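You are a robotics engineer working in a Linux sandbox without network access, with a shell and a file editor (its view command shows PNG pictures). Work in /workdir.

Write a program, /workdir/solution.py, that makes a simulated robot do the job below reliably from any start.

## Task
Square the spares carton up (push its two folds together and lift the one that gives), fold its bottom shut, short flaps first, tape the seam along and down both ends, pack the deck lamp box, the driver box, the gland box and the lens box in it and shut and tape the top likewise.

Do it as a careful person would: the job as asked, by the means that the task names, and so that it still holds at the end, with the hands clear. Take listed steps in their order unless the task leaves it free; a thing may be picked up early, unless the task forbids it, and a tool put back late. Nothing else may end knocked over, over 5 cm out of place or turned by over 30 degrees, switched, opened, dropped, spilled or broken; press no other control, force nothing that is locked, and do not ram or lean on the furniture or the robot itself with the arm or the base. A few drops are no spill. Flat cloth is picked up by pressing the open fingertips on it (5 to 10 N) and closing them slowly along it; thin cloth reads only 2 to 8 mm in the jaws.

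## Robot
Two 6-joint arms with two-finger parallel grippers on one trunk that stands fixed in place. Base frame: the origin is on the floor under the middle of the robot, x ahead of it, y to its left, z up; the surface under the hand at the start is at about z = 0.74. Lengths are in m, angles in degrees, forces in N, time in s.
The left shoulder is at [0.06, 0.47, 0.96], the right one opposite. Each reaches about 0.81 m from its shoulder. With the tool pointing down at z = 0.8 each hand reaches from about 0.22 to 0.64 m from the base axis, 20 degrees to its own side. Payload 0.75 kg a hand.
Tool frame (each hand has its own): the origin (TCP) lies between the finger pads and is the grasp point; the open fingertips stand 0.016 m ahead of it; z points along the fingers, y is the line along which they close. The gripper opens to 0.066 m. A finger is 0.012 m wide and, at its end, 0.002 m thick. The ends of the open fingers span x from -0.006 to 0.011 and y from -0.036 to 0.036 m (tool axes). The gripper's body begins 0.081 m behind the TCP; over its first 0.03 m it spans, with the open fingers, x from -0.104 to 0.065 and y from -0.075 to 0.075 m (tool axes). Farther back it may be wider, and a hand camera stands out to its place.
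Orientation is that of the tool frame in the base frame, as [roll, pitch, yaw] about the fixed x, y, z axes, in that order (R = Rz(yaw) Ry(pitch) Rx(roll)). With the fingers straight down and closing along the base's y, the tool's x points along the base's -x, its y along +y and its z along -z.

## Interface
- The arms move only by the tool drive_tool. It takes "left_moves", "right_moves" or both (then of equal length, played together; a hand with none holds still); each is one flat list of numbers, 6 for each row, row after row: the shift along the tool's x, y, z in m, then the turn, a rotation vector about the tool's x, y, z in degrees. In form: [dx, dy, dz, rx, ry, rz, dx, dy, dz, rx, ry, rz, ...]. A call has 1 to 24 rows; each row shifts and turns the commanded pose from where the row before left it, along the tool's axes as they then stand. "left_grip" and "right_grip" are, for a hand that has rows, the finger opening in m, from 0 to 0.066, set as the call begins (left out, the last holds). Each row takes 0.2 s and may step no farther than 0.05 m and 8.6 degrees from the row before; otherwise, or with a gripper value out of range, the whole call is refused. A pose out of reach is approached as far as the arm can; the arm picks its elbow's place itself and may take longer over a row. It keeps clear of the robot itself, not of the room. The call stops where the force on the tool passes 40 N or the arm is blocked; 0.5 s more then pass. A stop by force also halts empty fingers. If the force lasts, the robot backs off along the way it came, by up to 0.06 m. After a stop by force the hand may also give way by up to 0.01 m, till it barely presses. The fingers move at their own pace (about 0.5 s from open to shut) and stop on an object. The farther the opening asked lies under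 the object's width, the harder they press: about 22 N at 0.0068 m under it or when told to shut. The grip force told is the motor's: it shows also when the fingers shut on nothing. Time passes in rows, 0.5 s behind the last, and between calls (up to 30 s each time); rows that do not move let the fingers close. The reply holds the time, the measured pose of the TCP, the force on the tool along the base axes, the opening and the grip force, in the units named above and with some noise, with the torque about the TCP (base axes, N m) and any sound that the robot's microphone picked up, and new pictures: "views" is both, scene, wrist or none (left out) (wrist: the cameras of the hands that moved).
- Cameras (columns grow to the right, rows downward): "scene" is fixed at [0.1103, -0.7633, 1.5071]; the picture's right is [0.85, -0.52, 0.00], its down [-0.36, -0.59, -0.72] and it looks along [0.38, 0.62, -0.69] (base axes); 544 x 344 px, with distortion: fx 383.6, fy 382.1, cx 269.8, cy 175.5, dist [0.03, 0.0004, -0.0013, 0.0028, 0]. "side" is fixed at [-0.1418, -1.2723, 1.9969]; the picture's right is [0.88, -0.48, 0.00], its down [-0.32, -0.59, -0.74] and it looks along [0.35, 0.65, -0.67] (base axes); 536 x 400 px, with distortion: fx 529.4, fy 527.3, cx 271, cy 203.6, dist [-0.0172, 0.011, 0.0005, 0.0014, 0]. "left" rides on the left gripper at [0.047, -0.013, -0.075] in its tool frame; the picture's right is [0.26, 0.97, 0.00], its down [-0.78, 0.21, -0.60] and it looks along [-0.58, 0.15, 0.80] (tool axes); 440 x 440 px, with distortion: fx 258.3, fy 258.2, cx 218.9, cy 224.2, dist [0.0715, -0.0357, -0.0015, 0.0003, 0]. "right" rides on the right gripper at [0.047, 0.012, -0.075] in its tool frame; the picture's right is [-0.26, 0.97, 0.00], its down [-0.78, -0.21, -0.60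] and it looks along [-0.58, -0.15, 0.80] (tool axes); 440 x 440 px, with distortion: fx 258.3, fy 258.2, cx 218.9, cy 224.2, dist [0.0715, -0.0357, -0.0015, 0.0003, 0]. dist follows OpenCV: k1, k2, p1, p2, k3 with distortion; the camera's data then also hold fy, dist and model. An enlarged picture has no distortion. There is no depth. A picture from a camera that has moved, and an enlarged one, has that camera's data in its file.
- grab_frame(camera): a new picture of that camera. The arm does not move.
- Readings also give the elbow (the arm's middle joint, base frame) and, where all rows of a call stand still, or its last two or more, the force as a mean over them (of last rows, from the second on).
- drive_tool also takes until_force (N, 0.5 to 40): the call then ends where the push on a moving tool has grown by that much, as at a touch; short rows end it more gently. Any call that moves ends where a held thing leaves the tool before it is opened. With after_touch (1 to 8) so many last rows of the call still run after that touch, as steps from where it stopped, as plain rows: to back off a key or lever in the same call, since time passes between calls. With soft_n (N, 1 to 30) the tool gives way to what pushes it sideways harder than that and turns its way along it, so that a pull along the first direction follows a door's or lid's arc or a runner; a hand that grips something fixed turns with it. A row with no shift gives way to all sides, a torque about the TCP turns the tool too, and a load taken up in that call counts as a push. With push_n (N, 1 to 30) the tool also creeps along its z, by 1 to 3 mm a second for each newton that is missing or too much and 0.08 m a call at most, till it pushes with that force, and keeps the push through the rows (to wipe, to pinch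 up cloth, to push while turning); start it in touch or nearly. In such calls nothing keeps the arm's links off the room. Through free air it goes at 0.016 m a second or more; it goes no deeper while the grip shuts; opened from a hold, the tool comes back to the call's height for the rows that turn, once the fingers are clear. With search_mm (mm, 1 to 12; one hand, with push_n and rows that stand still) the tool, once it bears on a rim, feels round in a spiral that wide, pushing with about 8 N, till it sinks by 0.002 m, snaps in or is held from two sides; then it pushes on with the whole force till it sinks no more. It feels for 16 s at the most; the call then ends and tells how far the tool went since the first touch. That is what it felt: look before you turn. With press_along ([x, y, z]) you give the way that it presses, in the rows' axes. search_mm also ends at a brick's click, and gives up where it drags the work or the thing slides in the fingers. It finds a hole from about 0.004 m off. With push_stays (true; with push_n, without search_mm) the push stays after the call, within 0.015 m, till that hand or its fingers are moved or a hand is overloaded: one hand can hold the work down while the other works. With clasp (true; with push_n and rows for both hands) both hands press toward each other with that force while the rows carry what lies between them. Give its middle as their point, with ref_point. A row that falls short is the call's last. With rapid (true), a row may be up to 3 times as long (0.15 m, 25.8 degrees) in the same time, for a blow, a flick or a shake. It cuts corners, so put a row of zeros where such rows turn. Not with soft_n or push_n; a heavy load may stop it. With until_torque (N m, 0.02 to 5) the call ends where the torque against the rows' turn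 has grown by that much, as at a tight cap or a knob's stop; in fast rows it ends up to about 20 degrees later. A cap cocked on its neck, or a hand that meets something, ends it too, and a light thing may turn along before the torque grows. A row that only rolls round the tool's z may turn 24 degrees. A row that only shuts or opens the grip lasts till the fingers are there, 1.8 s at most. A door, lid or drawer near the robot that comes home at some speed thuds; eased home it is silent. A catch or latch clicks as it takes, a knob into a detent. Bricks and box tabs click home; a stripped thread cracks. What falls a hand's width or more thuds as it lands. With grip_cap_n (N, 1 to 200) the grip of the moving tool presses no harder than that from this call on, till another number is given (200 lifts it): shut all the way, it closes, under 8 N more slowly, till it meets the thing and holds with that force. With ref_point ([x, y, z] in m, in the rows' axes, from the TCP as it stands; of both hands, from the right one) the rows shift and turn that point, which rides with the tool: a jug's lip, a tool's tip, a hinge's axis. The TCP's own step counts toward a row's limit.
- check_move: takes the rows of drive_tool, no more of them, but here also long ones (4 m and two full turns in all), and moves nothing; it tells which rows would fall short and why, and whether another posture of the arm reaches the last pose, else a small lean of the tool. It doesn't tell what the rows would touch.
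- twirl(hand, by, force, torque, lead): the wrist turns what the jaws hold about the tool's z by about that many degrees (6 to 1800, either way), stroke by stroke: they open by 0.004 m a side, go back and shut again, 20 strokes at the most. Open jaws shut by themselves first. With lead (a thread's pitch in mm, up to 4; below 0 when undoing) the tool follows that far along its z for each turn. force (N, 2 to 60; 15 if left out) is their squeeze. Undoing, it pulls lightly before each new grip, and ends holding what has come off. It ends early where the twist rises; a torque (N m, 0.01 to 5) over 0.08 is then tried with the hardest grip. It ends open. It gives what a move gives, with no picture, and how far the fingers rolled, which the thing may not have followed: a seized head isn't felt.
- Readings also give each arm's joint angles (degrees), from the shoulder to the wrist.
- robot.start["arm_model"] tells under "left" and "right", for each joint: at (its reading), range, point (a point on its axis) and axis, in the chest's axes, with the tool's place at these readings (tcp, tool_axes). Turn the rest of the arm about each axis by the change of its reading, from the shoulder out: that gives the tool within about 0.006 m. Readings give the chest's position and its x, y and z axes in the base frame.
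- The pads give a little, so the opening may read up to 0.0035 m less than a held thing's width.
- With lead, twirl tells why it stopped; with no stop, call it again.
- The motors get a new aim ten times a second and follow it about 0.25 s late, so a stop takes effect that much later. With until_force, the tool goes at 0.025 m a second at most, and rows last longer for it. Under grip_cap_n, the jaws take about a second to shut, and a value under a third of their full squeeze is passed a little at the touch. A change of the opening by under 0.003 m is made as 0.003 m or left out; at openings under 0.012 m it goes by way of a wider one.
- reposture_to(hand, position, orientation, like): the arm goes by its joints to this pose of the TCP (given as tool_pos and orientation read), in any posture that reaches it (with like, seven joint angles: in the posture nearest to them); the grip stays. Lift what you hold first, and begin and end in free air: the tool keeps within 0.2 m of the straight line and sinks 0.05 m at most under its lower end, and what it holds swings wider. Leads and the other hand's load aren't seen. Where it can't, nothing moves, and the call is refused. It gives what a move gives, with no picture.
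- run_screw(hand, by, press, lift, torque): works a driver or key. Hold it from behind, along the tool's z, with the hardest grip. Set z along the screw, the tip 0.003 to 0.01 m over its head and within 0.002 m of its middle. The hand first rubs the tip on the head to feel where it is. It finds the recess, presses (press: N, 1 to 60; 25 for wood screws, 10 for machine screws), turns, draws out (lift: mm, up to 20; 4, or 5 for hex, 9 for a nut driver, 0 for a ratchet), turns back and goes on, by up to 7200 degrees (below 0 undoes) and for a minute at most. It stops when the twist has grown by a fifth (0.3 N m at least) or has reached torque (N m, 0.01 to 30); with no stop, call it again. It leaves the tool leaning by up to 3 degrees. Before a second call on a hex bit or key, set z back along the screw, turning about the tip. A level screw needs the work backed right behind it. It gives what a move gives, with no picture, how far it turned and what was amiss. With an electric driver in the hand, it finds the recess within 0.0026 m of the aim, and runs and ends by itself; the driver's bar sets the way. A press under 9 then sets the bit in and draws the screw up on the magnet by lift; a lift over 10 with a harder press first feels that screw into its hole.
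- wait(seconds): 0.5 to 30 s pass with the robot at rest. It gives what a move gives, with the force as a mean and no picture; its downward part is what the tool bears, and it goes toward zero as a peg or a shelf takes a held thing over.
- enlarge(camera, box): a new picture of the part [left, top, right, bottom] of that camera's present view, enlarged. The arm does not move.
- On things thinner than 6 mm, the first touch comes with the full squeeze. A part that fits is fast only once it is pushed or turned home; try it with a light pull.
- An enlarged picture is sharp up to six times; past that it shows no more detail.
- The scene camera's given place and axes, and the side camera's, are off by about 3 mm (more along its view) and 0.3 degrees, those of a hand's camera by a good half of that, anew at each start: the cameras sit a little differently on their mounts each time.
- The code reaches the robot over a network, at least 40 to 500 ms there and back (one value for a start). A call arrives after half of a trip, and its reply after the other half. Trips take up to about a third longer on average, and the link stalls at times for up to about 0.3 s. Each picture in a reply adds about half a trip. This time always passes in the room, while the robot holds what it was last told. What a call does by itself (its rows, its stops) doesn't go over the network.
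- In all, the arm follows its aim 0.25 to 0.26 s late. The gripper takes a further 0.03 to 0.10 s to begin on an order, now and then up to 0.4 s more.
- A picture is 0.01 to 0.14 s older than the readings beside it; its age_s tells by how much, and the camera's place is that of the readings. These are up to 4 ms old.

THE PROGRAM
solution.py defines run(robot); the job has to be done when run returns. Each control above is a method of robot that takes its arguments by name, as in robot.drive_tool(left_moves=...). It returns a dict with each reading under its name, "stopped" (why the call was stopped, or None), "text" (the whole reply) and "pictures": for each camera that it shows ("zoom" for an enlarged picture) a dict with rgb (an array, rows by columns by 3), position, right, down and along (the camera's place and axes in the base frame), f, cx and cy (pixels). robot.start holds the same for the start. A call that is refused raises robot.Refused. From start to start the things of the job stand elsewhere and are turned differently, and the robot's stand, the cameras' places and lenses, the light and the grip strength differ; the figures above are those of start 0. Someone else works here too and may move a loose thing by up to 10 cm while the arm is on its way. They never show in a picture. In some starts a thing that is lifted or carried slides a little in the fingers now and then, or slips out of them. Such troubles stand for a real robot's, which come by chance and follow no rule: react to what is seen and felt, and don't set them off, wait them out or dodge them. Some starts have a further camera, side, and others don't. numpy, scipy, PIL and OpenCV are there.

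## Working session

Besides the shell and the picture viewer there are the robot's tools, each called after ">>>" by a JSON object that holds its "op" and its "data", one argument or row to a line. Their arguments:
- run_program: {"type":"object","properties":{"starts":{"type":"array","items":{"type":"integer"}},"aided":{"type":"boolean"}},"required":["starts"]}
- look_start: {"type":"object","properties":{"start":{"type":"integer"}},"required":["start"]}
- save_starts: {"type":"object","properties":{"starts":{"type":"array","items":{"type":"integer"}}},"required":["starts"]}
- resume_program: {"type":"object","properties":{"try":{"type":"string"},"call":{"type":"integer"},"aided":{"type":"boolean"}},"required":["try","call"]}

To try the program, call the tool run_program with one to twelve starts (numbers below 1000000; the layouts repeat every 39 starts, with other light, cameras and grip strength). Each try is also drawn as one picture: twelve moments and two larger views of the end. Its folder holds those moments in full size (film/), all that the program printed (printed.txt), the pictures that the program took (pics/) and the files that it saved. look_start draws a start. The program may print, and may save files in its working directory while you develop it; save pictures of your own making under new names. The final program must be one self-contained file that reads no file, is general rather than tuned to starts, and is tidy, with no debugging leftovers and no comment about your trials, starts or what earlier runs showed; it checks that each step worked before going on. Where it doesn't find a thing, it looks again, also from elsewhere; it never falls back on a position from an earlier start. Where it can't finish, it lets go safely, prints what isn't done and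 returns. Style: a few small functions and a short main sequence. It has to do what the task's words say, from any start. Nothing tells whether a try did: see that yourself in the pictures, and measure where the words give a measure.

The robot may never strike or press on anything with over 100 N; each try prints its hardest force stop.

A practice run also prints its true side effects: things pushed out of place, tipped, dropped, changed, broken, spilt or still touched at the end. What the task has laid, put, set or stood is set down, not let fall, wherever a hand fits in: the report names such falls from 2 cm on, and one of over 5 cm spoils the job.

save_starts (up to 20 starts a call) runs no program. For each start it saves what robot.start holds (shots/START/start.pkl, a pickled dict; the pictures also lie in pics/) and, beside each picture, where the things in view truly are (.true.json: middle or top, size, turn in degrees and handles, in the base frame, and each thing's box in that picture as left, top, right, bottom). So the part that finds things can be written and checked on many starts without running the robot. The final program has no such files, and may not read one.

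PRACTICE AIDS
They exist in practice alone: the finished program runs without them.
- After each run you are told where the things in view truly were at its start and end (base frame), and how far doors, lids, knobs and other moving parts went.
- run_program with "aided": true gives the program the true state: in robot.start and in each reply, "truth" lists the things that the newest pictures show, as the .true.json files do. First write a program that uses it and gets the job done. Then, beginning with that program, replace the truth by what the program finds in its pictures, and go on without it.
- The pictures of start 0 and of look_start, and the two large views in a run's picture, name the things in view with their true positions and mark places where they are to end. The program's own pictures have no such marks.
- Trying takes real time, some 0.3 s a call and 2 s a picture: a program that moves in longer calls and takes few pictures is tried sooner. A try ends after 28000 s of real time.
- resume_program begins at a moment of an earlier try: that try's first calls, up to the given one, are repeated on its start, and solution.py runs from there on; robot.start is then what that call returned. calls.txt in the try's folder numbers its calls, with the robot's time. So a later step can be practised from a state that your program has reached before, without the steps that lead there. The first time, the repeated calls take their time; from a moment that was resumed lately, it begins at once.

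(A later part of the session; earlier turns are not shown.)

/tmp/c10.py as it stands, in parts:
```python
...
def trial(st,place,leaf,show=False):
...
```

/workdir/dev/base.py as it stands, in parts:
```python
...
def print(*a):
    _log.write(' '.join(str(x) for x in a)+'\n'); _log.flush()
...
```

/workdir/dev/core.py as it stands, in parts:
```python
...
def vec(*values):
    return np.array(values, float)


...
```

```bash
cd /workdir/dev; cat find.py; cat dbg.py; cat /tmp/c10.py
```

```text
# ------------------------------------------------------------------- finding

RED, ORANGE, BLUE, GREEN = (1.15, 1.0, 0.18), (1.5, -0.45, 0.45), (-1.05, 0, 0.25), (-0.5, -1.05, 0.2)
TAPE, ROLL = (1.5, -0.45, 0.35), (1.5, -0.2, 0.45)
COLOURS = {"lens box": RED, "deck lamp box": BLUE, "gland box": ORANGE, "driver box": GREEN}


def patches(view, image, height, size, low, high):
    """Middles of the strongest patches of about that size on a level."""
    seen, places = plan([view], [image], height, 0.005, low, high)
    seen = ndimage.gaussian_filter(np.nan_to_num(seen), size / 0.015, mode="constant")
    peaks = (seen == ndimage.maximum_filter(seen, 15)) & (seen > 0.015)
    return places[peaks][np.argsort(-seen[peaks])[:3], :2]


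def surroundings(last, low, high):
    """Where to search: around the place where a thing was last seen, if there is one."""
    return (low, high) if last is None else (last[:2] - 0.15, last[:2] + 0.15)


def face_points(face, count):
    one, other = np.meshgrid(*[np.linspace(0.03, 0.97, count)] * 2)
    return face[0] + one.reshape(-1, 1) * (face[1] - face[0]) + other.reshape(-1, 1) * (face[3] - face[0])


def best_fit(views, images, model, guesses, spread, spans=SPANS, enough=0.88):
    """Values and quality of the best of the fits from several guesses."""
    best = (None, -1)
    for guess in guesses:
        best = max(best, fit([copy.copy(view) for view in views], images, model, guess, spread, spans), key=lambda f: f[1])
        if best[1] > enough:
            break
    return best


def glimpses(name, view, last=None):
    """Places on the table at which the box's colour shows."""
    return patches(view, view.colour(*COLOURS[name]), BOXES[name][2], 0.06, *surroundings(last, (0.15, -0.35), (0.76, 0.42)))


def spot_box(name, view, last=None):
    """Place and turn of a box on the table, if the view shows it."""
    size, colours = BOXES[name], {other: view.colour(*colour) for other, colour in COLOURS.items()}
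    others = ndimage.binary_opening(np.argmax([np.full_like(view.tint, 0.5), colours[name], *colours.values()], 0) > 1)

    def model(place):
        return block(vec(*place[:2], TABLE + size[2] / 2), spin(Z * place[2]), size)

    for near in glimpses(name, view, last):
        things, scale = view.thing(near), view.lens[0, 0] / norm(view.eye - vec(*near, TABLE)) / 1000
        image = np.where(ndimage.binary_dilation(others, iterations=2), 0, things)
        seen, places = plan([view], [image], size[2] * 0.7, 0.003, near - 0.07, near + 0.07)
        seen[np.linalg.norm(places[..., :2] - near, axis=2) > 0.066] = 0
        rough = find_patch(seen, places, size[:2] + 0.008, range(0, 180, 15))
        guesses = [rough + (0, 0, turn) for turn in (0, 90, 45)] + [vec(*near, rough[2])]
        place, quality = best_fit([view], [image], model, guesses if last is None else [*guesses, last],
                                  vec(0.02, 0.02, 30), [int(mm * scale) + 3 for mm in (16, 10, 6, 3, 2)])
        top = face_points(model(place)[-1], 16)
        if quality > 0.6 and np.isfinite(view.sample(things, 1.1 * top - 0.1 * top.mean(0))).mean() > (0.93 if last is None else 0.7):
            shares = {other: np.nanmean(view.sample(colour, top)) for other, colour in colours.items()}
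            if max(shares, key=shares.get) == name and np.mean(view.sample(view.tint, top) < 0.22) > 0.25:
                return place
    return None


def spot_gun(view, last=None):
    """Place and turn of the tape gun on the table, if the view shows it."""
    def model(place):
        return gun_model(vec(*place[:2], GUN_HEIGHT), spin(Z * place[2]))

    colours = np.maximum(view.colour(*RED), view.colour(*ORANGE))
    for near in patches(view, colours, 0.04, 0.1, *surroundings(last, (0.18, -0.9), (0.72, -0.3))):
        image, scale = view.thing(near, 0.3), view.lens[0, 0] / norm(view.eye - vec(*near, TABLE)) / 1000

        def handle(yaw):
            points = vec(*near, TABLE + 0.04) + np.linspace((-0.18, -0.027, 0), (-0.075, -0.027, 0), 12) @ spin(Z * yaw).T
            return np.nansum(view.sample(colours + 0.3 * image, points))

        yaw = max(range(-180, 180, 4), key=handle)
        guess = vec(*near, yaw) - spin(Z * yaw) @ vec(0.034, 0.0095, 0)
        guesses = [guess + (0, 0, turn) for turn in (0, 8, -8)]
        place, quality = best_fit([view], [image], model, guesses if last is None else [last, *guesses],
                                  vec(0.02, 0.02, 15), [int(mm * scale) + 3 for mm in (25, 14, 8, 4, 2)], 0.7)
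        if quality > (0.68 if last is None else 0.5):
            return place
    return None


def open_fingers(rig, *hands):
    if any(rig.width(hand) < OPEN - 0.005 for hand in hands):
        rig.grip(**{hand: OPEN for hand in hands})


def look_at(rig, target, distance, **directions):
    """Views of the target by the named hands, each along its azimuth and elevation."""
    rig.travel(**{hand: [nearest_viewing_pose(hand, target, *direction, distance)] for hand, direction in directions.items()})
    open_fingers(rig, *directions)
    return [rig.look(hand) for hand in directions]


def views_from_both_sides(rig, target):
    for az, el, distance in ((58, 50, 0.43), (42, 60, 0.46), (70, 45, 0.46)):
        try:
            views = look_at(rig, target, distance, left=(-az, el), right=(az, el))
        except Failed:
            rig.go_home(*HANDS)
        else:
            yield views


def find_table_edge(rig):
    """How far ahead the table begins."""
    for y, az in ((0.15, -50), (0.25, -20), (0.1, -75)):
        view, = look_at(rig, vec(0.36, y, TABLE), 0.48, left=(az, 62))
        seen, places = plan([view], [view.tint], 0, 0.004, (0.11, 0.12), (0.4, 0.38))
        rise = np.convolve(np.median(np.nan_to_num(seen), 0), np.repeat((0.2, -0.2), 5), "valid")
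        if rise.max() > 0.12:
            return places[0, rise.argmax() + 5, 0] - 0.002
    raise Failed("the table's edge wasn't found")


def find_boxes(rig, names, carton=None):
    """Places of the named boxes. Where a colour shows but no whole box, that spot is looked at from other sides."""
    sights = [(0.38, 0.15, -50), (0.42, 0.25, -80), (0.48, 0.05, -60), (0.44, 0.25, -15), (0.3, 0.05, -70),
              (0.42, -0.08, -75), (0.54, 0.2, -35)]
    boxes, sights, hints = {}, sights[1:] + sights[:1] if carton else sights, {}
    while sights and len(boxes) < len(names):
        x, y, az = next((spots for name, spots in hints.items() if spots and name not in boxes), sights).pop(0)
        view, = look_at(rig, vec(x, y, TABLE), 0.48, left=(az, 62))
        if carton:
            view.hide(view.covered(carton.model()))
        for name in set(names) - set(boxes):
            if (place := spot_box(name, view)) is not None:
                boxes[name] = place
            elif name not in hints and len(spots := glimpses(name, view)):
                hints[name] = [(*spots[0], az) for az in (-85, -120, -45)]
    return boxes


def gun_views(rig):
    """Views of the table to the right of the carton."""
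    for x, y, az in ((0.42, -0.6, -10), (0.44, -0.36, 25), (0.4, -0.7, -35), (0.3, -0.5, 0), (0.58, -0.5, 0)):
        yield look_at(rig, vec(x, y, TABLE), 0.44, right=(az, 64))[0]


def find_gun(rig):
    """Place and turn of the tape gun, if it lies on its side plate."""
    return next((place for place in map(spot_gun, gun_views(rig)) if place is not None), None)


def carved(views, colour, places):
    """Which places have the colour in all the views that show them, and in two at least."""
    values = np.array([view.sample(view.unless_robot(view.colour(*colour)), places) for view in views])
    return ~(values < 0.5).any(0) & ((values >= 0.5).sum(0) > 1)


def spot_handle(views, near):
    """The middle and the axes of the gun's handle, the first toward the roll, however the gun lies."""
    def axes(values):
        return spin(Z * values[3]) @ spin(-Y * values[4]) @ spin(X * values[5])

    places = vec(*near, TABLE) + np.moveaxis(np.mgrid[-0.22:0.22:0.005, -0.22:0.22:0.005, -0.02:0.3:0.005], 0, -1)
    labels, roll = ndimage.label(carved(views, RED, places))[0], places[carved(views, ROLL, places)]
    for label in np.flatnonzero(np.bincount(labels.ravel()) > 200)[1:]:
        points = places[labels == label]
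        spreads, ways = zip(*[np.linalg.eigh(np.cov((points * kept).T)) for kept in ((1, 1, 1), (1, 1, 0))])
        if spreads[0][2] < 0.025 ** 2:
            continue
        values, quality = best_fit(
            views, [view.unless_robot(view.colour(*RED)) for view in views],
            lambda values: block(values[:3], axes(values), (0.129, 0.022, 0.034)),
            [vec(*points.mean(0), azimuth(way[:, 2]), np.degrees(np.arcsin(way[2, 2])), turn) for way in ways for turn in (0, 90)],
            vec(0.01, 0.01, 0.01, 10, 15, 15), (14, 8, 5, 4))
        ahead, behind = (np.sum(np.linalg.norm(roll - values[:3] - far * axes(values)[:, 0], axis=1) < 0.08) for far in (0.12, -0.12))
        if quality > 0.7 and max(ahead, behind) > 30:
            return values[:3], axes(values) @ spin(Z * 180 * (behind > ahead))
    return None


def find_handle(rig):
    for view in gun_views(rig):
        for near in patches(view, view.colour(*RED), 0.04, 0.06, (0.15, -0.95), (0.8, 0)):
            target = vec(*near, TABLE + 0.04)
            out = azimuth(target - SHOULDER["right"])
            with suppress(Failed):
                views = [look_at(rig, target, 0.46, right=(out + turn, el))[0] for turn, el in ((-50, 55), (0, 82), (50, 55))]
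                if handle := spot_handle(views, near):
                    return handle
    raise Failed("the tape gun wasn't found")


def see_held_gun(rig, carton):
    """The right tool's pose on the gun that it holds, as the left camera shows it."""
    def grasp(values):
        return GUN_GRASP[0] + values[:3], aim(0, 95 + values[3], 180)

    def model(values):
        (point, axes), (at, turn) = rig.at("right"), grasp(values)
        return gun_model(point - axes @ turn.T @ at, axes @ turn.T)

    for turn, el in ((0, 35), (-12, 45), (8, 28)):
        view, = look_at(rig, rig.at("right")[0] - 0.04 * Z, 0.45, left=(carton.az + 180 + turn, el))
        image = view.unless_robot(np.maximum(view.colour(*RED), view.colour(*TAPE)))
        values, quality = best_fit([view], [image], model, [vec(-0.003, 0, 0, el) for el in (3, -8, 13, -20, -33)],
                                   vec(0.005, 0.001, 0.005, 15), (11, 8, 5, 4), 0.55)
        if quality > 0.33 and abs(values[0]) < 0.018:
            return grasp(values)
    raise Failed("the tape gun wasn't seen in the hand")


def off_seam(view, carton, roller):
    """How far aside of the seam the view shows the tape on the roller, whose place is roughly known."""
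    def band(image, points, half, margin, reach):
        steps = np.arange(-reach - half - margin, reach + half + margin + 1) / 1000
        profile = np.nanmean(view.sample(image, points[:, None] + steps[:, None] * carton.across), 0)
        scores = np.convolve(profile, np.pad(np.full(2 * half + 1, 1 / (2 * half + 1)), margin, constant_values=-0.5 / margin), "valid")
        return (scores.argmax() - reach) / 1000, scores.max()

    seam, dark = band(-np.log(view.rgb[..., 0]), np.linspace(*[carton.at(along, 0, carton.rim + 0.002) for along in (-0.06, 0)], 12), 1, 4, 14)
    brown = np.clip(view.tint / 0.3 - 0.8, 0, 1) * (np.abs(view.hue + 0.2) < 0.6)
    tape, clear = band(brown, roller + np.outer(np.linspace(0, 0.04, 20), Z), 24, 8, 36)
    view.scores = seam, dark, tape, clear
    if not clear > 0.25:
        raise Failed("the tape gun's roller wasn't seen")
    return (roller - carton.at(0, 0, 0)) @ carton.across + tape - seam * (dark > 0.25)


def see_flat(rig, flat):
    for views in views_from_both_sides(rig, flat.at(-0.075, 0, 0.05)):
        place, quality = best_fit(views, [view.card() for view in views], flat_model,
                                  [flat.place - (0, 0, 90), spot_flat(views)], vec(0.03, 0.03, 10))
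        if quality > 0.75:
            return Carton(LYING, *place + (0, 0, 90), -90)
    raise Failed("the flat carton wasn't found")


def see_carton(rig, *expected):
    """The carton as it is, given what it may be like."""
    def fitted(guess):
        values, quality = best_fit(
            views, images, lambda values: Carton(guess.stance, *values).model(),
            [vec(*place, guess.shear, *guess.flaps) for place in (guess.place, rough)],
            vec(0.03, 0.03, 10, 12 if guess.stance == LYING else 2, 6, 6, 12, 12), enough=0.8)
        return Carton(guess.stance, *values), quality

    for views in views_from_both_sides(rig, expected[0].at(0, 0, 0.1)):
        images = [view.card() for view in views]
        rough = find_patch(*plan(views, images, 0.08, 0.01), (0.25, 0.19), np.arange(-40, 41, 10) + expected[0].az)
        carton, quality = max(map(fitted, expected), key=lambda f: f[1])
        if quality > 0.65:
            return carton
    raise Failed("the carton wasn't found")


def boxes_inside(rig, carton):
    """The boxes whose colours show inside the open carton."""
    floor = face_points(panel(carton.at(-0.09, -0.06, 0.035), 0.18 * carton.along, 0.12 * carton.across), 40)
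    found = set()
    for az, el in ((-60, 88), (-20, 82), (-80, 80)):
        view, = look_at(rig, carton.at(0, 0, 0.03), 0.44, left=(az, el))
        shares = {name: np.nanmean(view.sample(view.colour(*colour), floor)) for name, colour in COLOURS.items()}
        rig.shares = shares
        found |= {name for name, share in shares.items() if share > 0.012}
        if len(found) == len(BOXES):
            break
    return found


def is_taped(rig, carton):
    """Whether tape lies along the shut seam and down both ends."""
    def share(views, places):
        def looks(view, across):
            points = np.array([carton.at(along, across, carton.rim + height) for along, height in places])
            return np.array([view.sample(layer, points) for layer in (view.tint, np.log(view.rgb[..., 0]))])

        change = [looks(view, 0) - (looks(view, 0.05) + looks(view, -0.05)) / 2 for view in views]
        return np.mean(np.any([(np.abs(tint) > 0.18) | (light > 0.13) for tint, light in change], 0))

    carton = carton.folded(88, 90, 90)
    views = look_at(rig, carton.at(0, 0, carton.rim), 0.44, left=(carton.az - 180, 45), right=(carton.az - 10, 45))
    fit(views, [view.card() for view in views], lambda place: carton.toward(place, 1).model(), carton.place, vec(0.003, 0.003, 1))
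    shares = [share(views, [(along, 0.002) for along in np.linspace(-0.1, 0.1, 21)])]
    shares += [share([view], [(END[view.hand] * 0.115, -depth) for depth in np.linspace(0.008, 0.034, 8)]) for view in views]
    rig.shares = shares
    return min(shares) > 0.8


# ---- DEV
import glob, json, pickle, copy, os, sys, traceback
np.set_printoptions(precision=3,suppress=True,linewidth=170)
_log=open('log.txt','w')
def log(*a):
    _log.write(' '.join(str(x) for x in a)+'\n'); _log.flush()
def truth(r):
    return {t['name'].replace('spares carton ',''):t for t in r.get('truth',[])}
def state(r):
    T=truth(r); o=[]
    for k,v in sorted(T.items()):
        if 'now' in v and abs(v['now'])>2 and k!='back wall' and not (k=='left wall' and 'right wall' in T): o.append('%s %.0f'%(''.join(w[0] for w in k.split()),v['now']))
    c=T.get('spares carton')
    return '| '+' '.join(o)+(' c%s y%d t%d'%(str(c['centre']).replace(' ',''),c['yaw'],c['tilt']) if c else '')
def mm(v): return str(np.round(np.array(v)*1e3).astype(int).tolist()).replace(' ','')
class Dev(Rig):
    quiet=True; tag=''
    def __init__(s,robot):
        super().__init__(robot); s.hist=[]; s.T={}; s.mem={}; s.n=0; s.used=[]
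        r=s.reading
        if r['t']>0:
            best=None
            for f in sorted(glob.glob('../*/hist.pkl'))[::-1][:60]:
                for e in pickle.load(open(f,'rb')):
                    d=abs(e['t']-r['t'])*0.01+sum(np.abs(np.array(r[h+'_tool_pos'])-e[h]).sum() for h in HANDS)
                    if best is None or d<=best[0]+1e-9 and (f==best[2] or d<best[0]-1e-9): best=(d,e,f)
            e=best[1]; log('resumed %.4f'%best[0],best[2],'call',e['n']); s.mem=e['mem']; s.T=e['T']; s.n=e['n']
            for h in HANDS: s.arms[h].__dict__.update(e['arms'][h])
        s.note()
    def note(s):
        r=s.reading; s.T.update(truth(r))
        s.hist.append(copy.deepcopy(dict(t=r['t'],n=s.n,left=r['left_tool_pos'],right=r['right_tool_pos'],used=s.used,q={h:np.delete(r[h+'_joint angles'],2) for h in HANDS},F={h:r[h+'_ft_force']+r[h+'_ft_torque'] for h in HANDS},arms={h:s.arms[h].__dict__ for h in HANDS},mem=s.mem,T=s.T)))
    def flush(s): pickle.dump(s.hist,open('hist.pkl','wb'))
    def call(s,name,**k):
        try: r=super().call(name,**k)
        except s.robot.Refused as e: 'no way' in str(e) or log('   ! refused',str(e)[:160]); raise
        s.n+=1; s.T.update(truth(r))
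        for l in r['text'].split('\n'):
            if 'reach' in l or 'sound' in l or 'hear' in l and l.replace('rip','').replace('snap','').strip(' ,')!='heard:': log('   ! #%d'%s.n,l[:150])
        if name=='wait': s.note()
        return r
    def tell(s,hands,what=''):
        r=s.reading; s.used=list(hands); s.note()
        if not s.quiet or r['stopped']: log('#%d%s'%(s.n,what),*['%s%s e%s F%s%s'%(h[0].upper(),mm(s.at(h)[0]),mm(s.at(h)[0]-s.goal(h)[0]),mm(s.force(h)/1e3),'' if s.width(h)>0.065 else ' w%.0f'%(s.width(h)*1e3)) for h in hands],(r['stopped'] or '')[:170],state(r))
    def move(s,**k):
        for h in HANDS:
            if h in k:
                m=leeway(h,[s.goal(h)]+(k[h] if isinstance(k[h],list) else [k[h]]),s.arms[h].q)
                if m<2: log('   ! leeway',h,m)
        try: super().move(**k)
        finally: s.tell([h for h in HANDS if h in k])
    def swing(s,hand,q):
        try: super().swing(hand,q)
        finally:
            if s.hist[-1]['n']!=s.n: s.tell([hand],' jump')
        d=joints_in(s.reading,hand)+s.arms[hand].errors[:6]-q
        if np.abs(d).max()>5: log('   ! swing off',d.round())
    def look(s,camera):
        r=s.robot.grab_frame(camera=camera); s.T.update(truth(r)); s.n+=1
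        v=q=None
        if camera in HANDS: q=joints_in(s.reading,camera); v=View(r['pictures'][camera],camera,q,s.arms[camera].casts); v.correct(s.arms[camera].errors)
        pickle.dump(dict(cam=camera,pic=r['pictures'][camera],q=q,errors=None if q is None else s.arms[camera].errors,T=s.T,n=s.n,mem=s.mem,tag=s.tag,hands={h:s.at(h) for h in HANDS}),open('look%03d.pkl'%s.n,'wb'))
        return v
    def sv(s,n,r,c='zoom'):
        p=r['pictures'][c]
        cv2.imwrite(n+'.png', p['rgb'][:,:,::-1])
        json.dump({k:(v.tolist() if hasattr(v,'tolist') else v) for k,v in p.items() if k!='rgb'},open(n+'.json','w'))
    def snap(s,n,cam):
        r=s.robot.grab_frame(camera=cam); s.n+=1; s.sv(n,r,cam); s.T.update(truth(r)); return r
    def zoom(s,n,cam,P,half=0.2):
        c=s.mem.get(cam) if cam in ('scene','side') else None
        if c is None:
            c=s.robot.grab_frame(camera=cam)['pictures'][cam]; s.n+=1
            if cam in ('scene','side'): s.mem[cam]={**c,'rgb':np.zeros(c['rgb'].shape[:2]+(0,))}
        d=np.array(P,float)-c['position']; z=d@c['along']
        u,v=c['cx']+c['f']*(d@c['right'])/z, c['cy']+c['f']*(d@c['down'])/z
        H,W=c['rgb'].shape[:2]; half=min(half*c['f']/norm(d),W/2); hh=half*H/W
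        u=min(max(u,half),W-half); v=min(max(v,hh),H-hh)
        r=s.robot.enlarge(camera=cam,box=[int(u-half),int(v-hh),int(u+half),int(v+hh)]); s.n+=1; s.sv(n,r); s.T.update(truth(r)); return r
def stages(robot,*fs):
    b=RIG[0]=Dev(robot)
    try:
        for f in fs:
            b.tag=f.__name__; log('==',f.__name__,'after call',b.n,'t',b.reading['t']); f(b); b.note(); b.flush()
    except Exception: log(*[l.strip()[:110] for l in traceback.format_exc().split('\n') if l[:4]!='    '][2:])
    b.flush()
exec(open('/workdir/dev/chk.py').read())
LOAD=(GUN_MASS, GUN_GRASP[1].T @ (GUN_MIDDLE - GUN_GRASP[0]))
def return_gun(r): pass
def trial(st,place,leaf,show=False):
    c=Carton(st,*place,0,88,88,50,50); b=Fake(); take_gun(b,vec(0.45,-0.6,-10)); b.S=[]; b.k=0
    try: lay_tape(b,c)
    except Failed as x: return 'FAILED %s %d'%(str(x)[-18:],b.k)
    b.S=[s for s in b.S if s[3]>2]; S=b.S; tq={}
    for s0,s1 in zip(S,S[1:]):
        if s1[0]['right'][1]<s0[0]['right'][1]-0.01: tq[s1[3]]=max(tq.get(s1[3],0),gravity('right',s0[0]['right'],LOAD)[1])
    b.S=S[::2]
    r=b.report('',{'leaf':leaflet()} if leaf else {},show=False)
    return ' '.join('%d:%.1f'%(k,v) for k,v in tq.items() if v>10.2)+' | '+' '.join('%s %d@%d'%(k,round(v[0]*1e3),v[1]) for k,v in r.items() if v[0]<0.012 and k!='gun-table')
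if __name__=='__main__':
  for st in (1,3):
    for p in ((0.315,-0.125,112),(0.315,-0.15,112),(0.315,-0.14,118),(0.32,-0.125,122),(0.315,-0.16,115),(0.375,-0.107,121.6),(0.375,-0.135,122),(0.375,-0.125,128)):
        print(st,p,trial(st,vec(*p),p[0]<0.33))
```

```bash
cd /workdir/dev; cat chk.py; for f in c5 c6 c8 c9; do echo "--- $f"; cat /tmp/$f.py; done
```

```text
import sys
for f in ('core','sight','survey','things','find','steps','job','body'): exec(open('/workdir/dev/%s.py'%f).read())
sys.path.insert(0,'/workdir/dev'); from lay import things
from scipy.spatial import cKDTree
np.set_printoptions(precision=3,suppress=True,linewidth=170)
class R0:
    class Refused(Exception): pass
_HP={}
def hp(w):
    w=round(w,3)
    if w not in _HP: _HP[w]=hand_points(w,0.012)
    return _HP[w]
def ring(c,r,h):
    return np.array([[c[0]+r*cos(a),c[1]+r*sin(a),z] for a in range(0,360,20) for z in (-h,0,h)])
GUNP=np.vstack([ring((0.034,0.0095),0.053,0.027),ring((0.1415,-0.05),0.011,0.027),box_points((-0.1535,-0.024,-0.029,-0.007,-0.017,0.017),0.015),box_points((0.08,0.14,-0.05,-0.02,-0.027,0.027),0.015)])
def capsule(a,b,r):
    d=unit(b-a); e=unit(np.cross(d,vec(0.3,0.2,0.9))); f=np.cross(d,e)
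    return np.array([a+(b-a)*s+r*(e*cos(k)+f*sin(k)) for s in np.linspace(0,1,14) for k in range(0,360,45)])
def boxdist(P,c,R,half):
    d=np.abs((P-c)@R)-half
    return (np.linalg.norm(np.maximum(d,0),axis=1)+np.minimum(d.max(1),0)).min()
class Fake(Rig):
    def __init__(s):
        s.robot=R0; s.arms={}; s.w={h:OPEN for h in HANDS}; s.S=[]; s.gun=None; s.t=0; s.obs={}; s.k=0; s.notes=[]
        for h in HANDS:
            a=Arm.__new__(Arm); a.hand=h; a.load=NO_LOAD; a.casts=[]; a.taken_from=None; a.errors=np.zeros(12); a.way=np.zeros(6); a.sure=True
            a.q=best_posture(h,[HOME[h]])[1]; a.sent=a.command(HOME[h],a.q); s.arms[h]=a
        s.heard='rip'; s.reading={'stopped':None,'text':'','right_gripper_force':27}
    def at(s,h): return s.goal(h)
    def force(s,h): return np.zeros(3)
    def width(s,h): return s.w[h]
    def rec(s,q=None):
        qq={h:s.arms[h].q.copy() for h in HANDS}; qq.update(q or {})
        s.S.append((qq,dict(s.w),s.gun if s.arms['right'].load[0] else None,s.k))
    def rows_to(s,c): s.rec(); return super().rows_to(c)
    def move(s,**k):
        s.k+=1; s.w.update(k.get('grips') or {}); return super().move(**k)
    def strain(s,h): return vec(max(0.752+0.016-s.goal(h)[0][2],0)/0.004,0)
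    def call(s,name,**k):
        if name=='drive_tool': s.t+=0.8+0.2*max(len(v) for n,v in k.items() if 'moves' in n)/6
        if name=='wait': s.t+=k['seconds']
        if name=='reposture_to':
            h=k['hand']; q=np.delete(k['like'],2); q0=s.arms[h].q; s.k+=1; s.t+=3; s.notes.append('jump %s k%d %s'%(h[0],s.k,(q-q0).round()))
            for x in np.linspace(q0,q,int(np.abs(q-q0).max()/6)+2): s.rec({h:x})
        return s.reading
    def report(s,tag,obs={},show=True,lim=0.02):
        res={}
        def put(n,v,k):
            if n not in res or v<res[n][0]: res[n]=(v,k)
        for q,w,gun,k in s.S:
            PP={}
            for h in HANDS:
                e,wr,p,_,_,R=chain(h,q[h]); H=hp(w[h]); body=H[:,2]<-0.03
                parts={h[0].upper()+'tip':H[~body]@R.T+p,h[0].upper()+'hand':H[body]@R.T+p,h[0].upper()+'arm':np.vstack([capsule(e,wr,0.04),capsule((e+SHOULDER[h])/2,e,0.04)])}
                if h=='right' and gun is not None: parts['gun']=((GUNP-gun[0])@gun[1])@R.T+p
                PP[h]=parts
                put(h[0]+' joint',min((q[h]-JOINT_LOW).min(),(JOINT_HIGH-q[h]).min())/1000,k); put(h[0]+' reach',REACH-norm(wr-SHOULDER[h]),k)
                for n,pts in parts.items():
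                    put(n+'-table',pts[:,2].min()-TABLE,k)
                    put(n+'-platform',boxdist(pts,vec(-0.12,0,0.79),np.eye(3),vec(0.3,0.65,0.04)),k)
                    for on,bs in obs.items():
                        for b in bs: put(n+'-'+on,boxdist(pts,*b),k)
            for ln,lp in PP['left'].items():
                tr=cKDTree(lp)
                for rn,rp in PP['right'].items(): put(ln+'/'+rn,tr.query(rp)[0].min(),k)
        o=['%s %.0f@%d'%(n,v*1e3,k) for n,(v,k) in res.items() if v<lim]
        if show: print('%-10s t%.0f'%(tag,s.t),'; '.join(o),*s.notes)
        s.S=[]; s.k=0; s.t=0; s.notes=[]; return res
def leaflet(x=0.465,y=-0.242,yaw=-7.3):
    R=spin(Z*yaw)@spin(Y*30); return [(vec(x,y,TABLE)+R@vec(0.02,0,0.15),R,vec(0.02,0.21,0.15))]
def static(b,h,poses,gun=None):
    m,q=best_posture(h,poses)
    if m==-360: return False
    b.gun=gun; b.arms['right'].load=(0.43,np.zeros(3)) if gun else NO_LOAD
    for p in poses: q=nearest_posture(h,p,q); b.rec({h:q})
    return m
def solid(c,h,half_w=0.077,w0=0): return [(c.at(0,w0,h/2),np.column_stack([c.along,-c.across,Z]),vec(0.113,half_w,h/2))]
def shell(c,lo,hi,ends=True):
    R=np.column_stack([c.along,-c.across,Z]); m=(lo+hi)/2; hh=(hi-lo)/2
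    return [(c.at(0,s*0.086,m),R,vec(0.113,0.012,hh)) for s in (1,-1)]+[(c.at(s*0.122,0,m),R,vec(0.012,0.076,hh)) for s in (1,-1) if ends]
PARKED=[(vec(0.4,0.285,0.761),np.eye(3),vec(0.15,0.044,0.021))]
HELD=[(vec(-0.048,-0.018,-0.008),aim(0,105,180))]
def see_held_gun(rig,c):
    rig.travel(left=[nearest_viewing_pose('left',rig.at("right")[0]-0.04*Z,c.az+180,35,0.45)]); rig.gun=HELD[0]; return rig.gun
def close_in(rig,hand,place,spot,grasp_at,lift):
    g=grasp_at(place)
    if not g: raise Failed('no grasp')
    g=g[0]
    rig.travel(**{hand:[hover(g),up(g,0.05),g,up(g,lift)]}); rig.move(**{hand:[up(g,0.05),g]},step=0.025,grips={hand:OPEN}); return g
def take_box(rig,name,place,grasp_at,lift):
    g=close_in(rig,'left',place,None,partial(grasp_at,name),lift); rig.w['left']=BOXES[name][1]; rig.move(left=up(g,lift)); return g
def take_gun(rig,place,homes=None):
    g=close_in(rig,'right',place,None,lambda p:[on_gun(p)],0.15); rig.w['right']=0.022; rig.gun=GUN_GRASP; rig.arms['right'].taken_from=g; rig.arms['right'].load=(0.43,np.zeros(3)); rig.move(right=lifted(g))
def watch(b,c): b.travel(**{h:[nearest_viewing_pose(h,c.at(0,0,0.1),58*MIRROR[h],50,0.43)] for h in HANDS}); b.w={h:OPEN for h in HANDS}
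def log(*a): pass
Roller.place=lambda s:(max(s.row[0]-0.008,-0.126),max(s.row[1],0.005) if abs(s.row[0])<0.11 and abs(s.row[2])<20 else s.row[1])
_go=Roller.go
def _go2(s,*r,**k):
    if s.row[0]>0.105 and s.row[2]>70 and s.row[1]<0:
        s.rig.gun=(s.rig.gun[0],spin(Z*15)@HELD[0][1]); s.rig.w['right']=0.022+(0.005 if s.row[0]<0.095 else 0)
    _go(s,*r,**k); return s.row[0]>-0.118
Roller.go=_go2
_hf=hold_flaps
def hold_flaps(r,c):
    try: _hf(r,c)
    except Failed: pass
def off_seam(v,c,p): return 0.0
Fake.look=lambda s,c:None
def watch_tape(b,c):
    P={'left':nearest_viewing_pose('left',c.at(0,0,c.rim),c.az-180,45,0.44),'right':nearest_viewing_pose('right',c.at(0,0,c.rim),c.az-10,45,0.44)}
    for h,p in P.items():
        d=c.at(0,0,c.rim)-(p[0]+p[1]@vec(0.047,0.012*MIRROR[h],-0.075)); b.notes.append('%s az%+.0f el%.0f d%.2f'%(h,wrap(azimuth(d)-c.az,180),np.degrees(np.arcsin(-unit(d)[2])),norm(d)))
    b.travel(**{h:[p] for h,p in P.items()})
def mm(v): return str(np.round(np.array(v)*1e3).astype(int).tolist()).replace(" ","")
--- c5
exec(open('/workdir/dev/chk.py').read())
for e in (0.17,0.3):
  for st in (1,3):
   for d in ((-0.02,0,-4),(0.02,0,-4),(0.01,-0.03,0),(0.01,-0.015,-3),(0,0.03,5)):
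    c=Carton(st,*Places(e).taping+d); b=Fake()
    for h,cc in (('right',c.folded(88,0,0)),('left',c.folded(88,0,50))):
        watch(b,c); b.S=[]; b.notes=[]; b.k=0
        try: fold_long_flap(b,cc,h)
        except Failed as x: print('FAILED',x)
        b.S=[s for s in b.S if s[3]>1]
        r=b.report('',{'c':solid(c,c.rim),**({'leaf':leaflet()} if e<0.19 else {})},show=False)
        print(e,st,d,h,{k:round(v[0]*1e3) for k,v in r.items() if v[0]<0.012 and 'tip-c' not in k})
--- c6
exec(open('/workdir/dev/chk.py').read())
src=open('/workdir/dev/steps.py').read()
a=src.index('def tumble'); b_=src.index('def slide')
base=src[a:b_].replace('aim(c.az if turn else min(c.az, 105), slope + steeper)','aim(c.az, slope + steeper)')
for tw,sl in ((0,52),(10,52),(10,58)):
  exec(base.replace('(0, 52, 0)','(0, %d, %d)'%(sl,tw)))
  print('== twist',tw,'slope',sl)
  for e in (0.17,0.3):
    for st in (1,3):
      for d in ((-0.04,-0.03,-15),(-0.04,0.04,12),(0.045,0.03,15),(0.045,-0.03,15),(0.04,0.04,-15)):
        P=Places(e); c=Carton(st,*P.taping+d); b=Fake(); watch(b,c); b.S=[]; b.notes=[]; b.k=0
        try: tumble(b,c,P.taping,0)
        except Failed as x: print('FAILED',x)
        b.S=[s for s in b.S if s[3]>1]
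        r=b.report('',{**({'leaf':leaflet()} if e<0.19 else {})},show=False)
        o={k:round(v[0]*1e3) for k,v in r.items() if v[0]<0.012}
        if o: print(e,st,d,o)
--- c8
exec(open('/workdir/dev/chk.py').read())
for e in (0.17,0.3):
  P=Places(e)
  for d in ((0,0,0),(-0.014,0,3),(0.014,-0.02,-3)):
    c=Carton(3,*P.packing+d); b=Fake()
    for i,n in enumerate(BOXES):
        watch(b,c); b.go_home('right'); b.S=[]; b.notes=[]; b.k=0
        try: pack(b,n,vec(P.parking[0]+0.08*i,PARKING_Y,90),c)
        except Failed as x: print('FAILED',x)
        r=b.report('',{'sh':shell(c,0.005,0.18)},show=False)
        print(e,d,n,{k:round(v[0]*1e3) for k,v in r.items() if v[0]<0.010})
  for st in (1,3):
   for d in ((0,0,0),(-0.02,0,-4),(0.02,0.02,5)):
    c=Carton(st,*P.taping+d,0,88,88,50,50); b=Fake(); take_gun(b,vec(0.45,-0.6,-10))
    _rg=return_gun
    def return_gun(r): r.S=[]; r.notes=[]; r.k=0; r.t=0; _rg(r)
    lay_tape(b,c); return_gun=_rg
    b.report('gun %s %s'%(st,d),{'c':solid(c,c.rim),**({'leaf':leaflet()} if e<0.19 else {})},lim=0.03)
--- c9
exec(open('/workdir/dev/chk.py').read())
_rg=return_gun
def return_gun(r):
    global main
    main=r.report('',obs,show=False); _rg(r)
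for e in (0.17,0.3):
  P=Places(e)
  for st in (1,3):
   for d in ((0,0,0),(-0.02,0,-3),(0.02,0,3),(0.02,0,-3),(-0.02,0,3),(0,0.035,0),(0,-0.035,0),(0,0,6),(0,0,-6)):
    c=Carton(st,*P.taping+d,0,88,88,50,50); b=Fake(); take_gun(b,vec(0.45,-0.6,-10)); b.S=[]; b.k=0
    obs={**({'leaf':leaflet()} if e<0.19 else {})}
    try: lay_tape(b,c)
    except Failed as x: print(e,st,d,'FAILED',x,b.k); continue
    r=b.report('',{'c':solid(c,c.rim),**obs},show=False)
    print(e,st,d,{k:(round(v[0]*1e3),v[1]) for k,v in main.items() if v[0]<0.008},{k:(round(v[0]*1e3),v[1]) for k,v in r.items() if v[0]<0.03 and v[1]<3 and k[0] not in 'lL' or '/' in k and v[0]<0.03})
```

```bash
cd /workdir/dev; cat l.sh; ls /workdir/tries | tail -20 2>/dev/null || ls /workdir | tail -30; cat sight.py | head -180
```

```text
#!/bin/bash
# l.sh run start [from-pattern]
f=/workdir/runs/$1_start$2/log.txt; sed -n "/${3:-==}/,\$p" $f | grep -v "heard: rip" | awk '/box#/{ if ($0 ~ /NONE/ || $0 !~ /q0\.[89]|q1\./ || $0 ~ /err \[-?[0-9][0-9][0-9]?,-?[0-9][0-9]/) print; next} {print}' | sed 's/File "solution.py", line [0-9]*, in //g; s/(the readings are.*one//; s/the commanded pose is now the measured one//' | cut -c1-230


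# ------------------------------------------------------------------- sight

SPANS = (40, 28, 18, 12, 8, 5, 4)
# The open fingers as the right camera sees them, at unit distance, and their usual colour (logarithms).
FINGERS = ([(0.325, -0.315, 1), (0.95, -0.285, 1), (0.95, 0.92, 1), (0.33, -0.205, 1)],
           [(-0.335, -0.15, 1), (-0.29, -0.07, 1), (-0.505, 0.95, 1), (-0.95, 0.95, 1), (-0.95, 0.19, 1)])
FINGER_COLOUR = vec(0.045, 0, -0.04)


class View:
    """A hand camera's picture, and how far off that camera may be from where it is said to be.
    The colours are balanced by the cast that the grey fingers had in this and in all earlier pictures."""

    def __init__(self, picture, hand, q, casts):
        self.eye = vec(*picture["position"])
        self.axes = np.column_stack([picture[key] for key in ("right", "down", "along")])
        self.lens = np.array([[picture["f"], 0, picture["cx"]],
                              [0, picture.get("fy", picture["f"]), picture["cy"]], [0, 0, 1]])
        self.dist = vec(*picture.get("dist", [0] * 5))
        self.hand, self.q, self.read = hand, q, (self.eye, self.axes)
        self.doubt, self.off = np.repeat((0.4, 0.003), 3), np.zeros(6)
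        self.rgb = cv2.GaussianBlur(picture["rgb"].astype(np.float32), (0, 0), 0.8) + 2
        fingers = np.any([self.covered(self.eye + np.multiply(corners, (MIRROR[hand], 1, 1)) @ self.axes.T) for corners in FINGERS], 0)
        casts.append(np.median(np.log(self.rgb[fingers] / self.rgb[fingers, 1:2]), 0))
        self.rgb *= np.exp(FINGER_COLOUR - np.median(casts, 0))
        red, green, blue = np.log(self.rgb).transpose(2, 0, 1)
        self.tint, self.hue = red - blue, red - 2 * green + blue
        self.hide(fingers)

    def correct(self, errors):
        eye, self.axes = corrected(self.hand, self.q, errors, self.read)
        self.eye, self.off = eye + self.axes @ errors[9:], np.zeros(6)

    def camera(self, off=None):
        off = self.off if off is None else off
        return self.eye + off[3:], spin(off[:3]) @ self.axes

    def pixels(self, points):
        eye, axes = self.camera()
        local = (points - eye) @ axes
        x, y = np.moveaxis(local[..., :2] / np.maximum(local[..., 2:], 1e-3), -1, 0)
        k1, k2, p1, p2, _ = self.dist
        r2 = np.minimum(x * x + y * y, 1.8)
        gain = 1 + k1 * r2 + k2 * r2 * r2
        return (self.lens[0, 2] + self.lens[0, 0] * (x * gain + 2 * p1 * x * y + p2 * (r2 + 2 * x * x)),
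                self.lens[1, 2] + self.lens[1, 1] * (y * gain + 2 * p2 * x * y + p1 * (r2 + 2 * y * y)))

    def sample(self, image, points):
        """The image's values where the points appear; NaN outside it."""
        columns, rows = self.pixels(points)
        return ndimage.map_coordinates(image, [rows, columns], order=1, cval=np.nan)

    def covered(self, corners):
        """The pixels that a convex thing covers."""
        hull = cv2.convexHull(np.column_stack(self.pixels(corners.reshape(-1, 3))).astype(np.int32))
        return cv2.fillConvexPoly(np.zeros(self.rgb.shape[:2], np.uint8), hull, 1) > 0

    def hide(self, pixels):
        self.rgb[pixels], self.tint[pixels], self.hue[pixels] = 2, 0, 0

    def card(self):
        """1 on card or tape, 0 on other things, NaN on the dark robot."""
        return self.unless_robot(np.clip((self.tint - 0.35) / 0.2, 0, 1) * (np.abs(self.hue + 0.1) < 0.3))

    def unless_robot(self, image):
        light, grey = self.rgb.max(2), np.hypot(self.tint, self.hue)
        robot = (light < 45) & (grey < 0.6) | (light < 85) & (grey < 0.25)
        return np.where(ndimage.binary_dilation(ndimage.binary_opening(robot, iterations=3), iterations=2), np.nan, image)

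    def colour(self, tint, hue, least):
        """1 where the picture has more than the least share of this colour."""
        share = (self.tint * tint + self.hue * hue - 1.5 * np.abs(self.tint * hue - self.hue * tint)) / (tint ** 2 + hue ** 2)
        return np.clip((share - least) / 0.15, 0, 1) * (self.rgb.max(2) > 35)

    def thing(self, near, browner=0.5):
        """1 on what is unlike the table around the place, unless it is just somewhat browner, as card is."""
        ring = vec(*near[:2], TABLE) + [radius * heading(az) for radius in (0.07, 0.1, 0.13) for az in range(0, 360, 10)]
        layers = (self.tint, self.hue, np.log(self.rgb.max(2)))
        table = np.array([self.sample(layer, ring) for layer in layers]).T
        table = table[(np.abs(table[:, :2] - (0.3, -0.1)) < 0.17).all(1)]
        if len(table) < 6:
            return np.zeros_like(self.tint)
        tint, hue, light = (layer - level for layer, level in zip(layers, np.median(table, 0)))
        unlike = np.max([tint / browner, -tint / 0.16, np.abs(hue) / 0.22, light / 0.35], 0)
        return self.unless_robot(np.clip(2 * unlike - 1.5, 0, 1))


def panel(corner, one, other):
    return np.array([corner, corner + one, corner + one + other, corner + other])


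def block(middle, axes, size):
    """The six faces of a cuboid."""
    e = (axes * size).T
    return np.array([panel(middle - e.sum(0) / 2 + far * e[i], e[i - 1], e[i - 2])
                     for i in range(3) for far in (0, 1)])


def drum(middle, axes, radius, length):
    """A cylinder about the third axis."""
    return np.concatenate([block(middle, axes @ spin(Z * angle), (2 * radius, 0.398 * radius, length))
                           for angle in np.arange(0, 180, 22.5)])


def hits(panels, eye, rays):
    """For each ray the multiple of it at which it first meets a panel; infinite if it meets none."""
    one, other = panels[:, 1] - panels[:, 0], panels[:, 3] - panels[:, 0]
    inverse = np.linalg.inv(np.stack([one, other, np.cross(one, other)], -1))
    start, along = np.einsum("fij,fj->fi", inverse, eye - panels[:, 0]), np.einsum("fij,nj->nfi", inverse, rays)
    far = -start[:, 2] / np.where(along[..., 2] == 0, 1e-12, along[..., 2])
    at = start[:, :2] + far[..., None] * along[..., :2]
    return np.where((far > 0) & (np.abs(at - 0.5) <= 0.5).all(-1), far, np.inf).min(1)


def edge_points(panels, count=14):
    edges = np.roll(panels, -1, 1) - panels
    points = panels[:, :, None] + edges[:, :, None] * ((np.arange(count) + 0.5) / count)[:, None]
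    return points.reshape(-1, 3), np.repeat(edges.reshape(-1, 3), count, 0)


def match_outline(view, image, panels, span):
    """Where the thing's outline lies in the image, searched within span pixels of the model's."""
    eye, axes = view.camera()
    points, edges = edge_points(panels)
    rays, across = points - eye, np.cross(points - eye, edges)
    length = np.linalg.norm(across, axis=1) / np.linalg.norm(rays, axis=1)
    across /= (length * view.lens[0, 0] + 1e-12)[:, None]
    ahead, behind = (np.isfinite(hits(panels, eye, rays + k * across)) for k in (1, -1))
    index = np.flatnonzero((ahead != behind) & (points[:, 0] > BODY_EDGE[0] + 0.01))
    across = across[index] * np.where(behind[index], 1, -1)[:, None]
    steps = np.arange(-span - 4, span + 5)
    values = view.sample(image, points[index, None] + across[:, None] * steps[:, None])
    windows = np.lib.stride_tricks.sliding_window_view(values, 9, axis=1)
    contrast = np.nan_to_num(windows @ vec(1, 1, 1, 1, 0, -1, -1, -1, -1) / 4)
    best = np.argmax(contrast - 0.3 * np.abs(steps[4:-4]) / span, 1)
    rows = np.arange(len(index))
    found, in_sight = contrast[rows, best] > 0.55, np.isfinite(windows[:, span]).all(1)
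    offset = np.nan_to_num(steps[4 + best] + windows[rows, best, 2:7].sum(1) - 2.5)
    normals = np.cross(rays[index] + across * offset[:, None], edges[index])
    normals /= np.linalg.norm(normals, axis=1, keepdims=True)
    weight = length[index] / np.linalg.norm(rays[index], axis=1)
    good = found & in_sight & (np.abs(offset) < 2.2)
    return index[found], normals[found] @ axes, np.sqrt(weight[found]), weight[good].sum(), weight[in_sight].sum()


def fit(views, images, model, guess, spread, spans=SPANS):
    """Model values, refined with the cameras, whose outline fits the images; and the share of it that does."""
    count, doubts = len(guess), np.concatenate([spread] + [view.doubt for view in views])
    x = np.concatenate([np.zeros(count)] + [view.off / view.doubt for view in views])
    for span in spans:
        panels = model(guess + x[:count] * spread)
        matches = [match_outline(view, image, panels, span) for view, image in zip(views, images)]

        def misfit(x):
            points, parts = edge_points(model(guess + x[:count] * spread))[0], [x]
            for view, off, (index, normals, weight, _, _) in zip(views, (x * doubts)[count:].reshape(-1, 6), matches):
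                eye, axes = view.camera(off)
                local = (points[index] - eye) @ axes
                error = view.lens[0, 0] * (local * normals).sum(1) / np.linalg.norm(local, axis=1)
                parts.append(0.8 * weight * error / (1 + (4 * error / span) ** 2) ** 0.25)
            return np.concatenate(parts)

        x = least_squares(misfit, x, method="lm", max_nfev=5 * (len(x) + 1), diff_step=None).x
        for view, off in zip(views, (x * doubts)[count:].reshape(-1, 6)):
            view.off = off
    good, in_sight = np.sum([match[3:] for match in matches], 0)
    return guess + x[:count] * spread, good / (in_sight + 0.2)ls: cannot access '/workdir/tries': No such file or directory
```

```bash
cd /workdir/dev; cat > /tmp/c11.py <<'E'
exec(open('/tmp/c10.py').read().split("if __name__")[0])
import sys
base=eval(sys.argv[1])
for st in (1,3):
    for d in ((0,0,0),(0.012,0,0),(-0.012,0,0),(0,0.02,0),(0,-0.02,0),(0,0,3),(0,0,-3)):
        print(st,base,d,trial(st,vec(*base)+d,base[0]<0.33),flush=True)
E
(time python3 /tmp/c11.py "(0.315,-0.147,114)") > /tmp/o1 2>&1 & python3 /tmp/c11.py "(0.375,-0.132,124)" > /tmp/o2; wait; cat /tmp/o1 /tmp/o2
```

```text
1 (0.315, -0.147, 114) (0, 0, 0) 23:10.4 | l reach 8@19
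1 (0.315, -0.147, 114) (0.012, 0, 0) 23:10.4 | l reach 10@20
1 (0.315, -0.147, 114) (-0.012, 0, 0) 23:10.4 | 
1 (0.315, -0.147, 114) (0, 0.02, 0) 23:10.8 24:10.3 30:10.4 | 
1 (0.315, -0.147, 114) (0, -0.02, 0)  | l reach 11@19
1 (0.315, -0.147, 114) (0, 0, 3)  | 
1 (0.315, -0.147, 114) (0, 0, -3) 23:10.6 | 
3 (0.315, -0.147, 114) (0, 0, 0) 23:10.6 | l joint 7@20 r joint 5@13 Rhand-platform 6@23 gun-platform 7@30 gun-leaf -4@9
3 (0.315, -0.147, 114) (0.012, 0, 0) 23:10.6 | l joint 7@21 r joint 8@13 Rtip-leaf 10@9 Rhand-platform 6@24 gun-leaf -14@9
3 (0.315, -0.147, 114) (-0.012, 0, 0) 23:10.5 | l joint 9@20 r joint 3@13 Rhand-platform 6@25 gun-platform -5@30 gun-leaf 7@9
3 (0.315, -0.147, 114) (0, 0.02, 0) 23:10.9 24:10.5 25:10.4 26:10.3 30:10.5 | l joint 11@21 r joint 6@14 Rhand-platform 6@23 gun-platform 9@30 gun-leaf -4@8
3 (0.315, -0.147, 114) (0, -0.02, 0)  | l joint 4@20 l reach 11@19 r joint 5@14 Rhand-platform 6@23 gun-platform 7@30 gun-leaf -9@8
3 (0.315, -0.147, 114) (0, 0, 3) 23:10.3 | l joint 10@20 r joint 9@13 Rtip-leaf 9@9 Rhand-platform 6@23 gun-platform -5@30 gun-leaf -15@9
3 (0.315, -0.147, 114) (0, 0, -3) 23:10.8 24:10.3 30:10.4 | l joint 5@21 r joint 2@13 Rhand-platform 6@23 gun-leaf 7@9

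real	0m14.413s
user	0m14.197s
sys	0m0.059s
1 (0.375, -0.132, 124) (0, 0, 0)  | 
1 (0.375, -0.132, 124) (0.012, 0, 0)  | 
1 (0.375, -0.132, 124) (-0.012, 0, 0)  | 
1 (0.375, -0.132, 124) (0, 0.02, 0) 23:10.5 | 
1 (0.375, -0.132, 124) (0, -0.02, 0)  | l reach 11@19
1 (0.375, -0.132, 124) (0, 0, 3)  | 
1 (0.375, -0.132, 124) (0, 0, -3) 23:10.4 | 
3 (0.375, -0.132, 124) (0, 0, 0) 23:10.3 | l joint 9@20 Rhand-platform 6@23
3 (0.375, -0.132, 124) (0.012, 0, 0) 23:10.3 | l joint 6@20 Rhand-platform 7@23
3 (0.375, -0.132, 124) (-0.012, 0, 0) 23:10.3 | l joint 11@20 Rhand-platform 6@23
3 (0.375, -0.132, 124) (0, 0.02, 0) 23:10.7 24:10.3 30:10.3 | Rhand-platform 6@23
3 (0.375, -0.132, 124) (0, -0.02, 0)  | l joint 5@20 Rhand-platform 6@23
3 (0.375, -0.132, 124) (0, 0, 3)  | Rhand-platform 6@23
3 (0.375, -0.132, 124) (0, 0, -3) 23:10.5 | l joint 5@20 Rhand-platform 7@23
```

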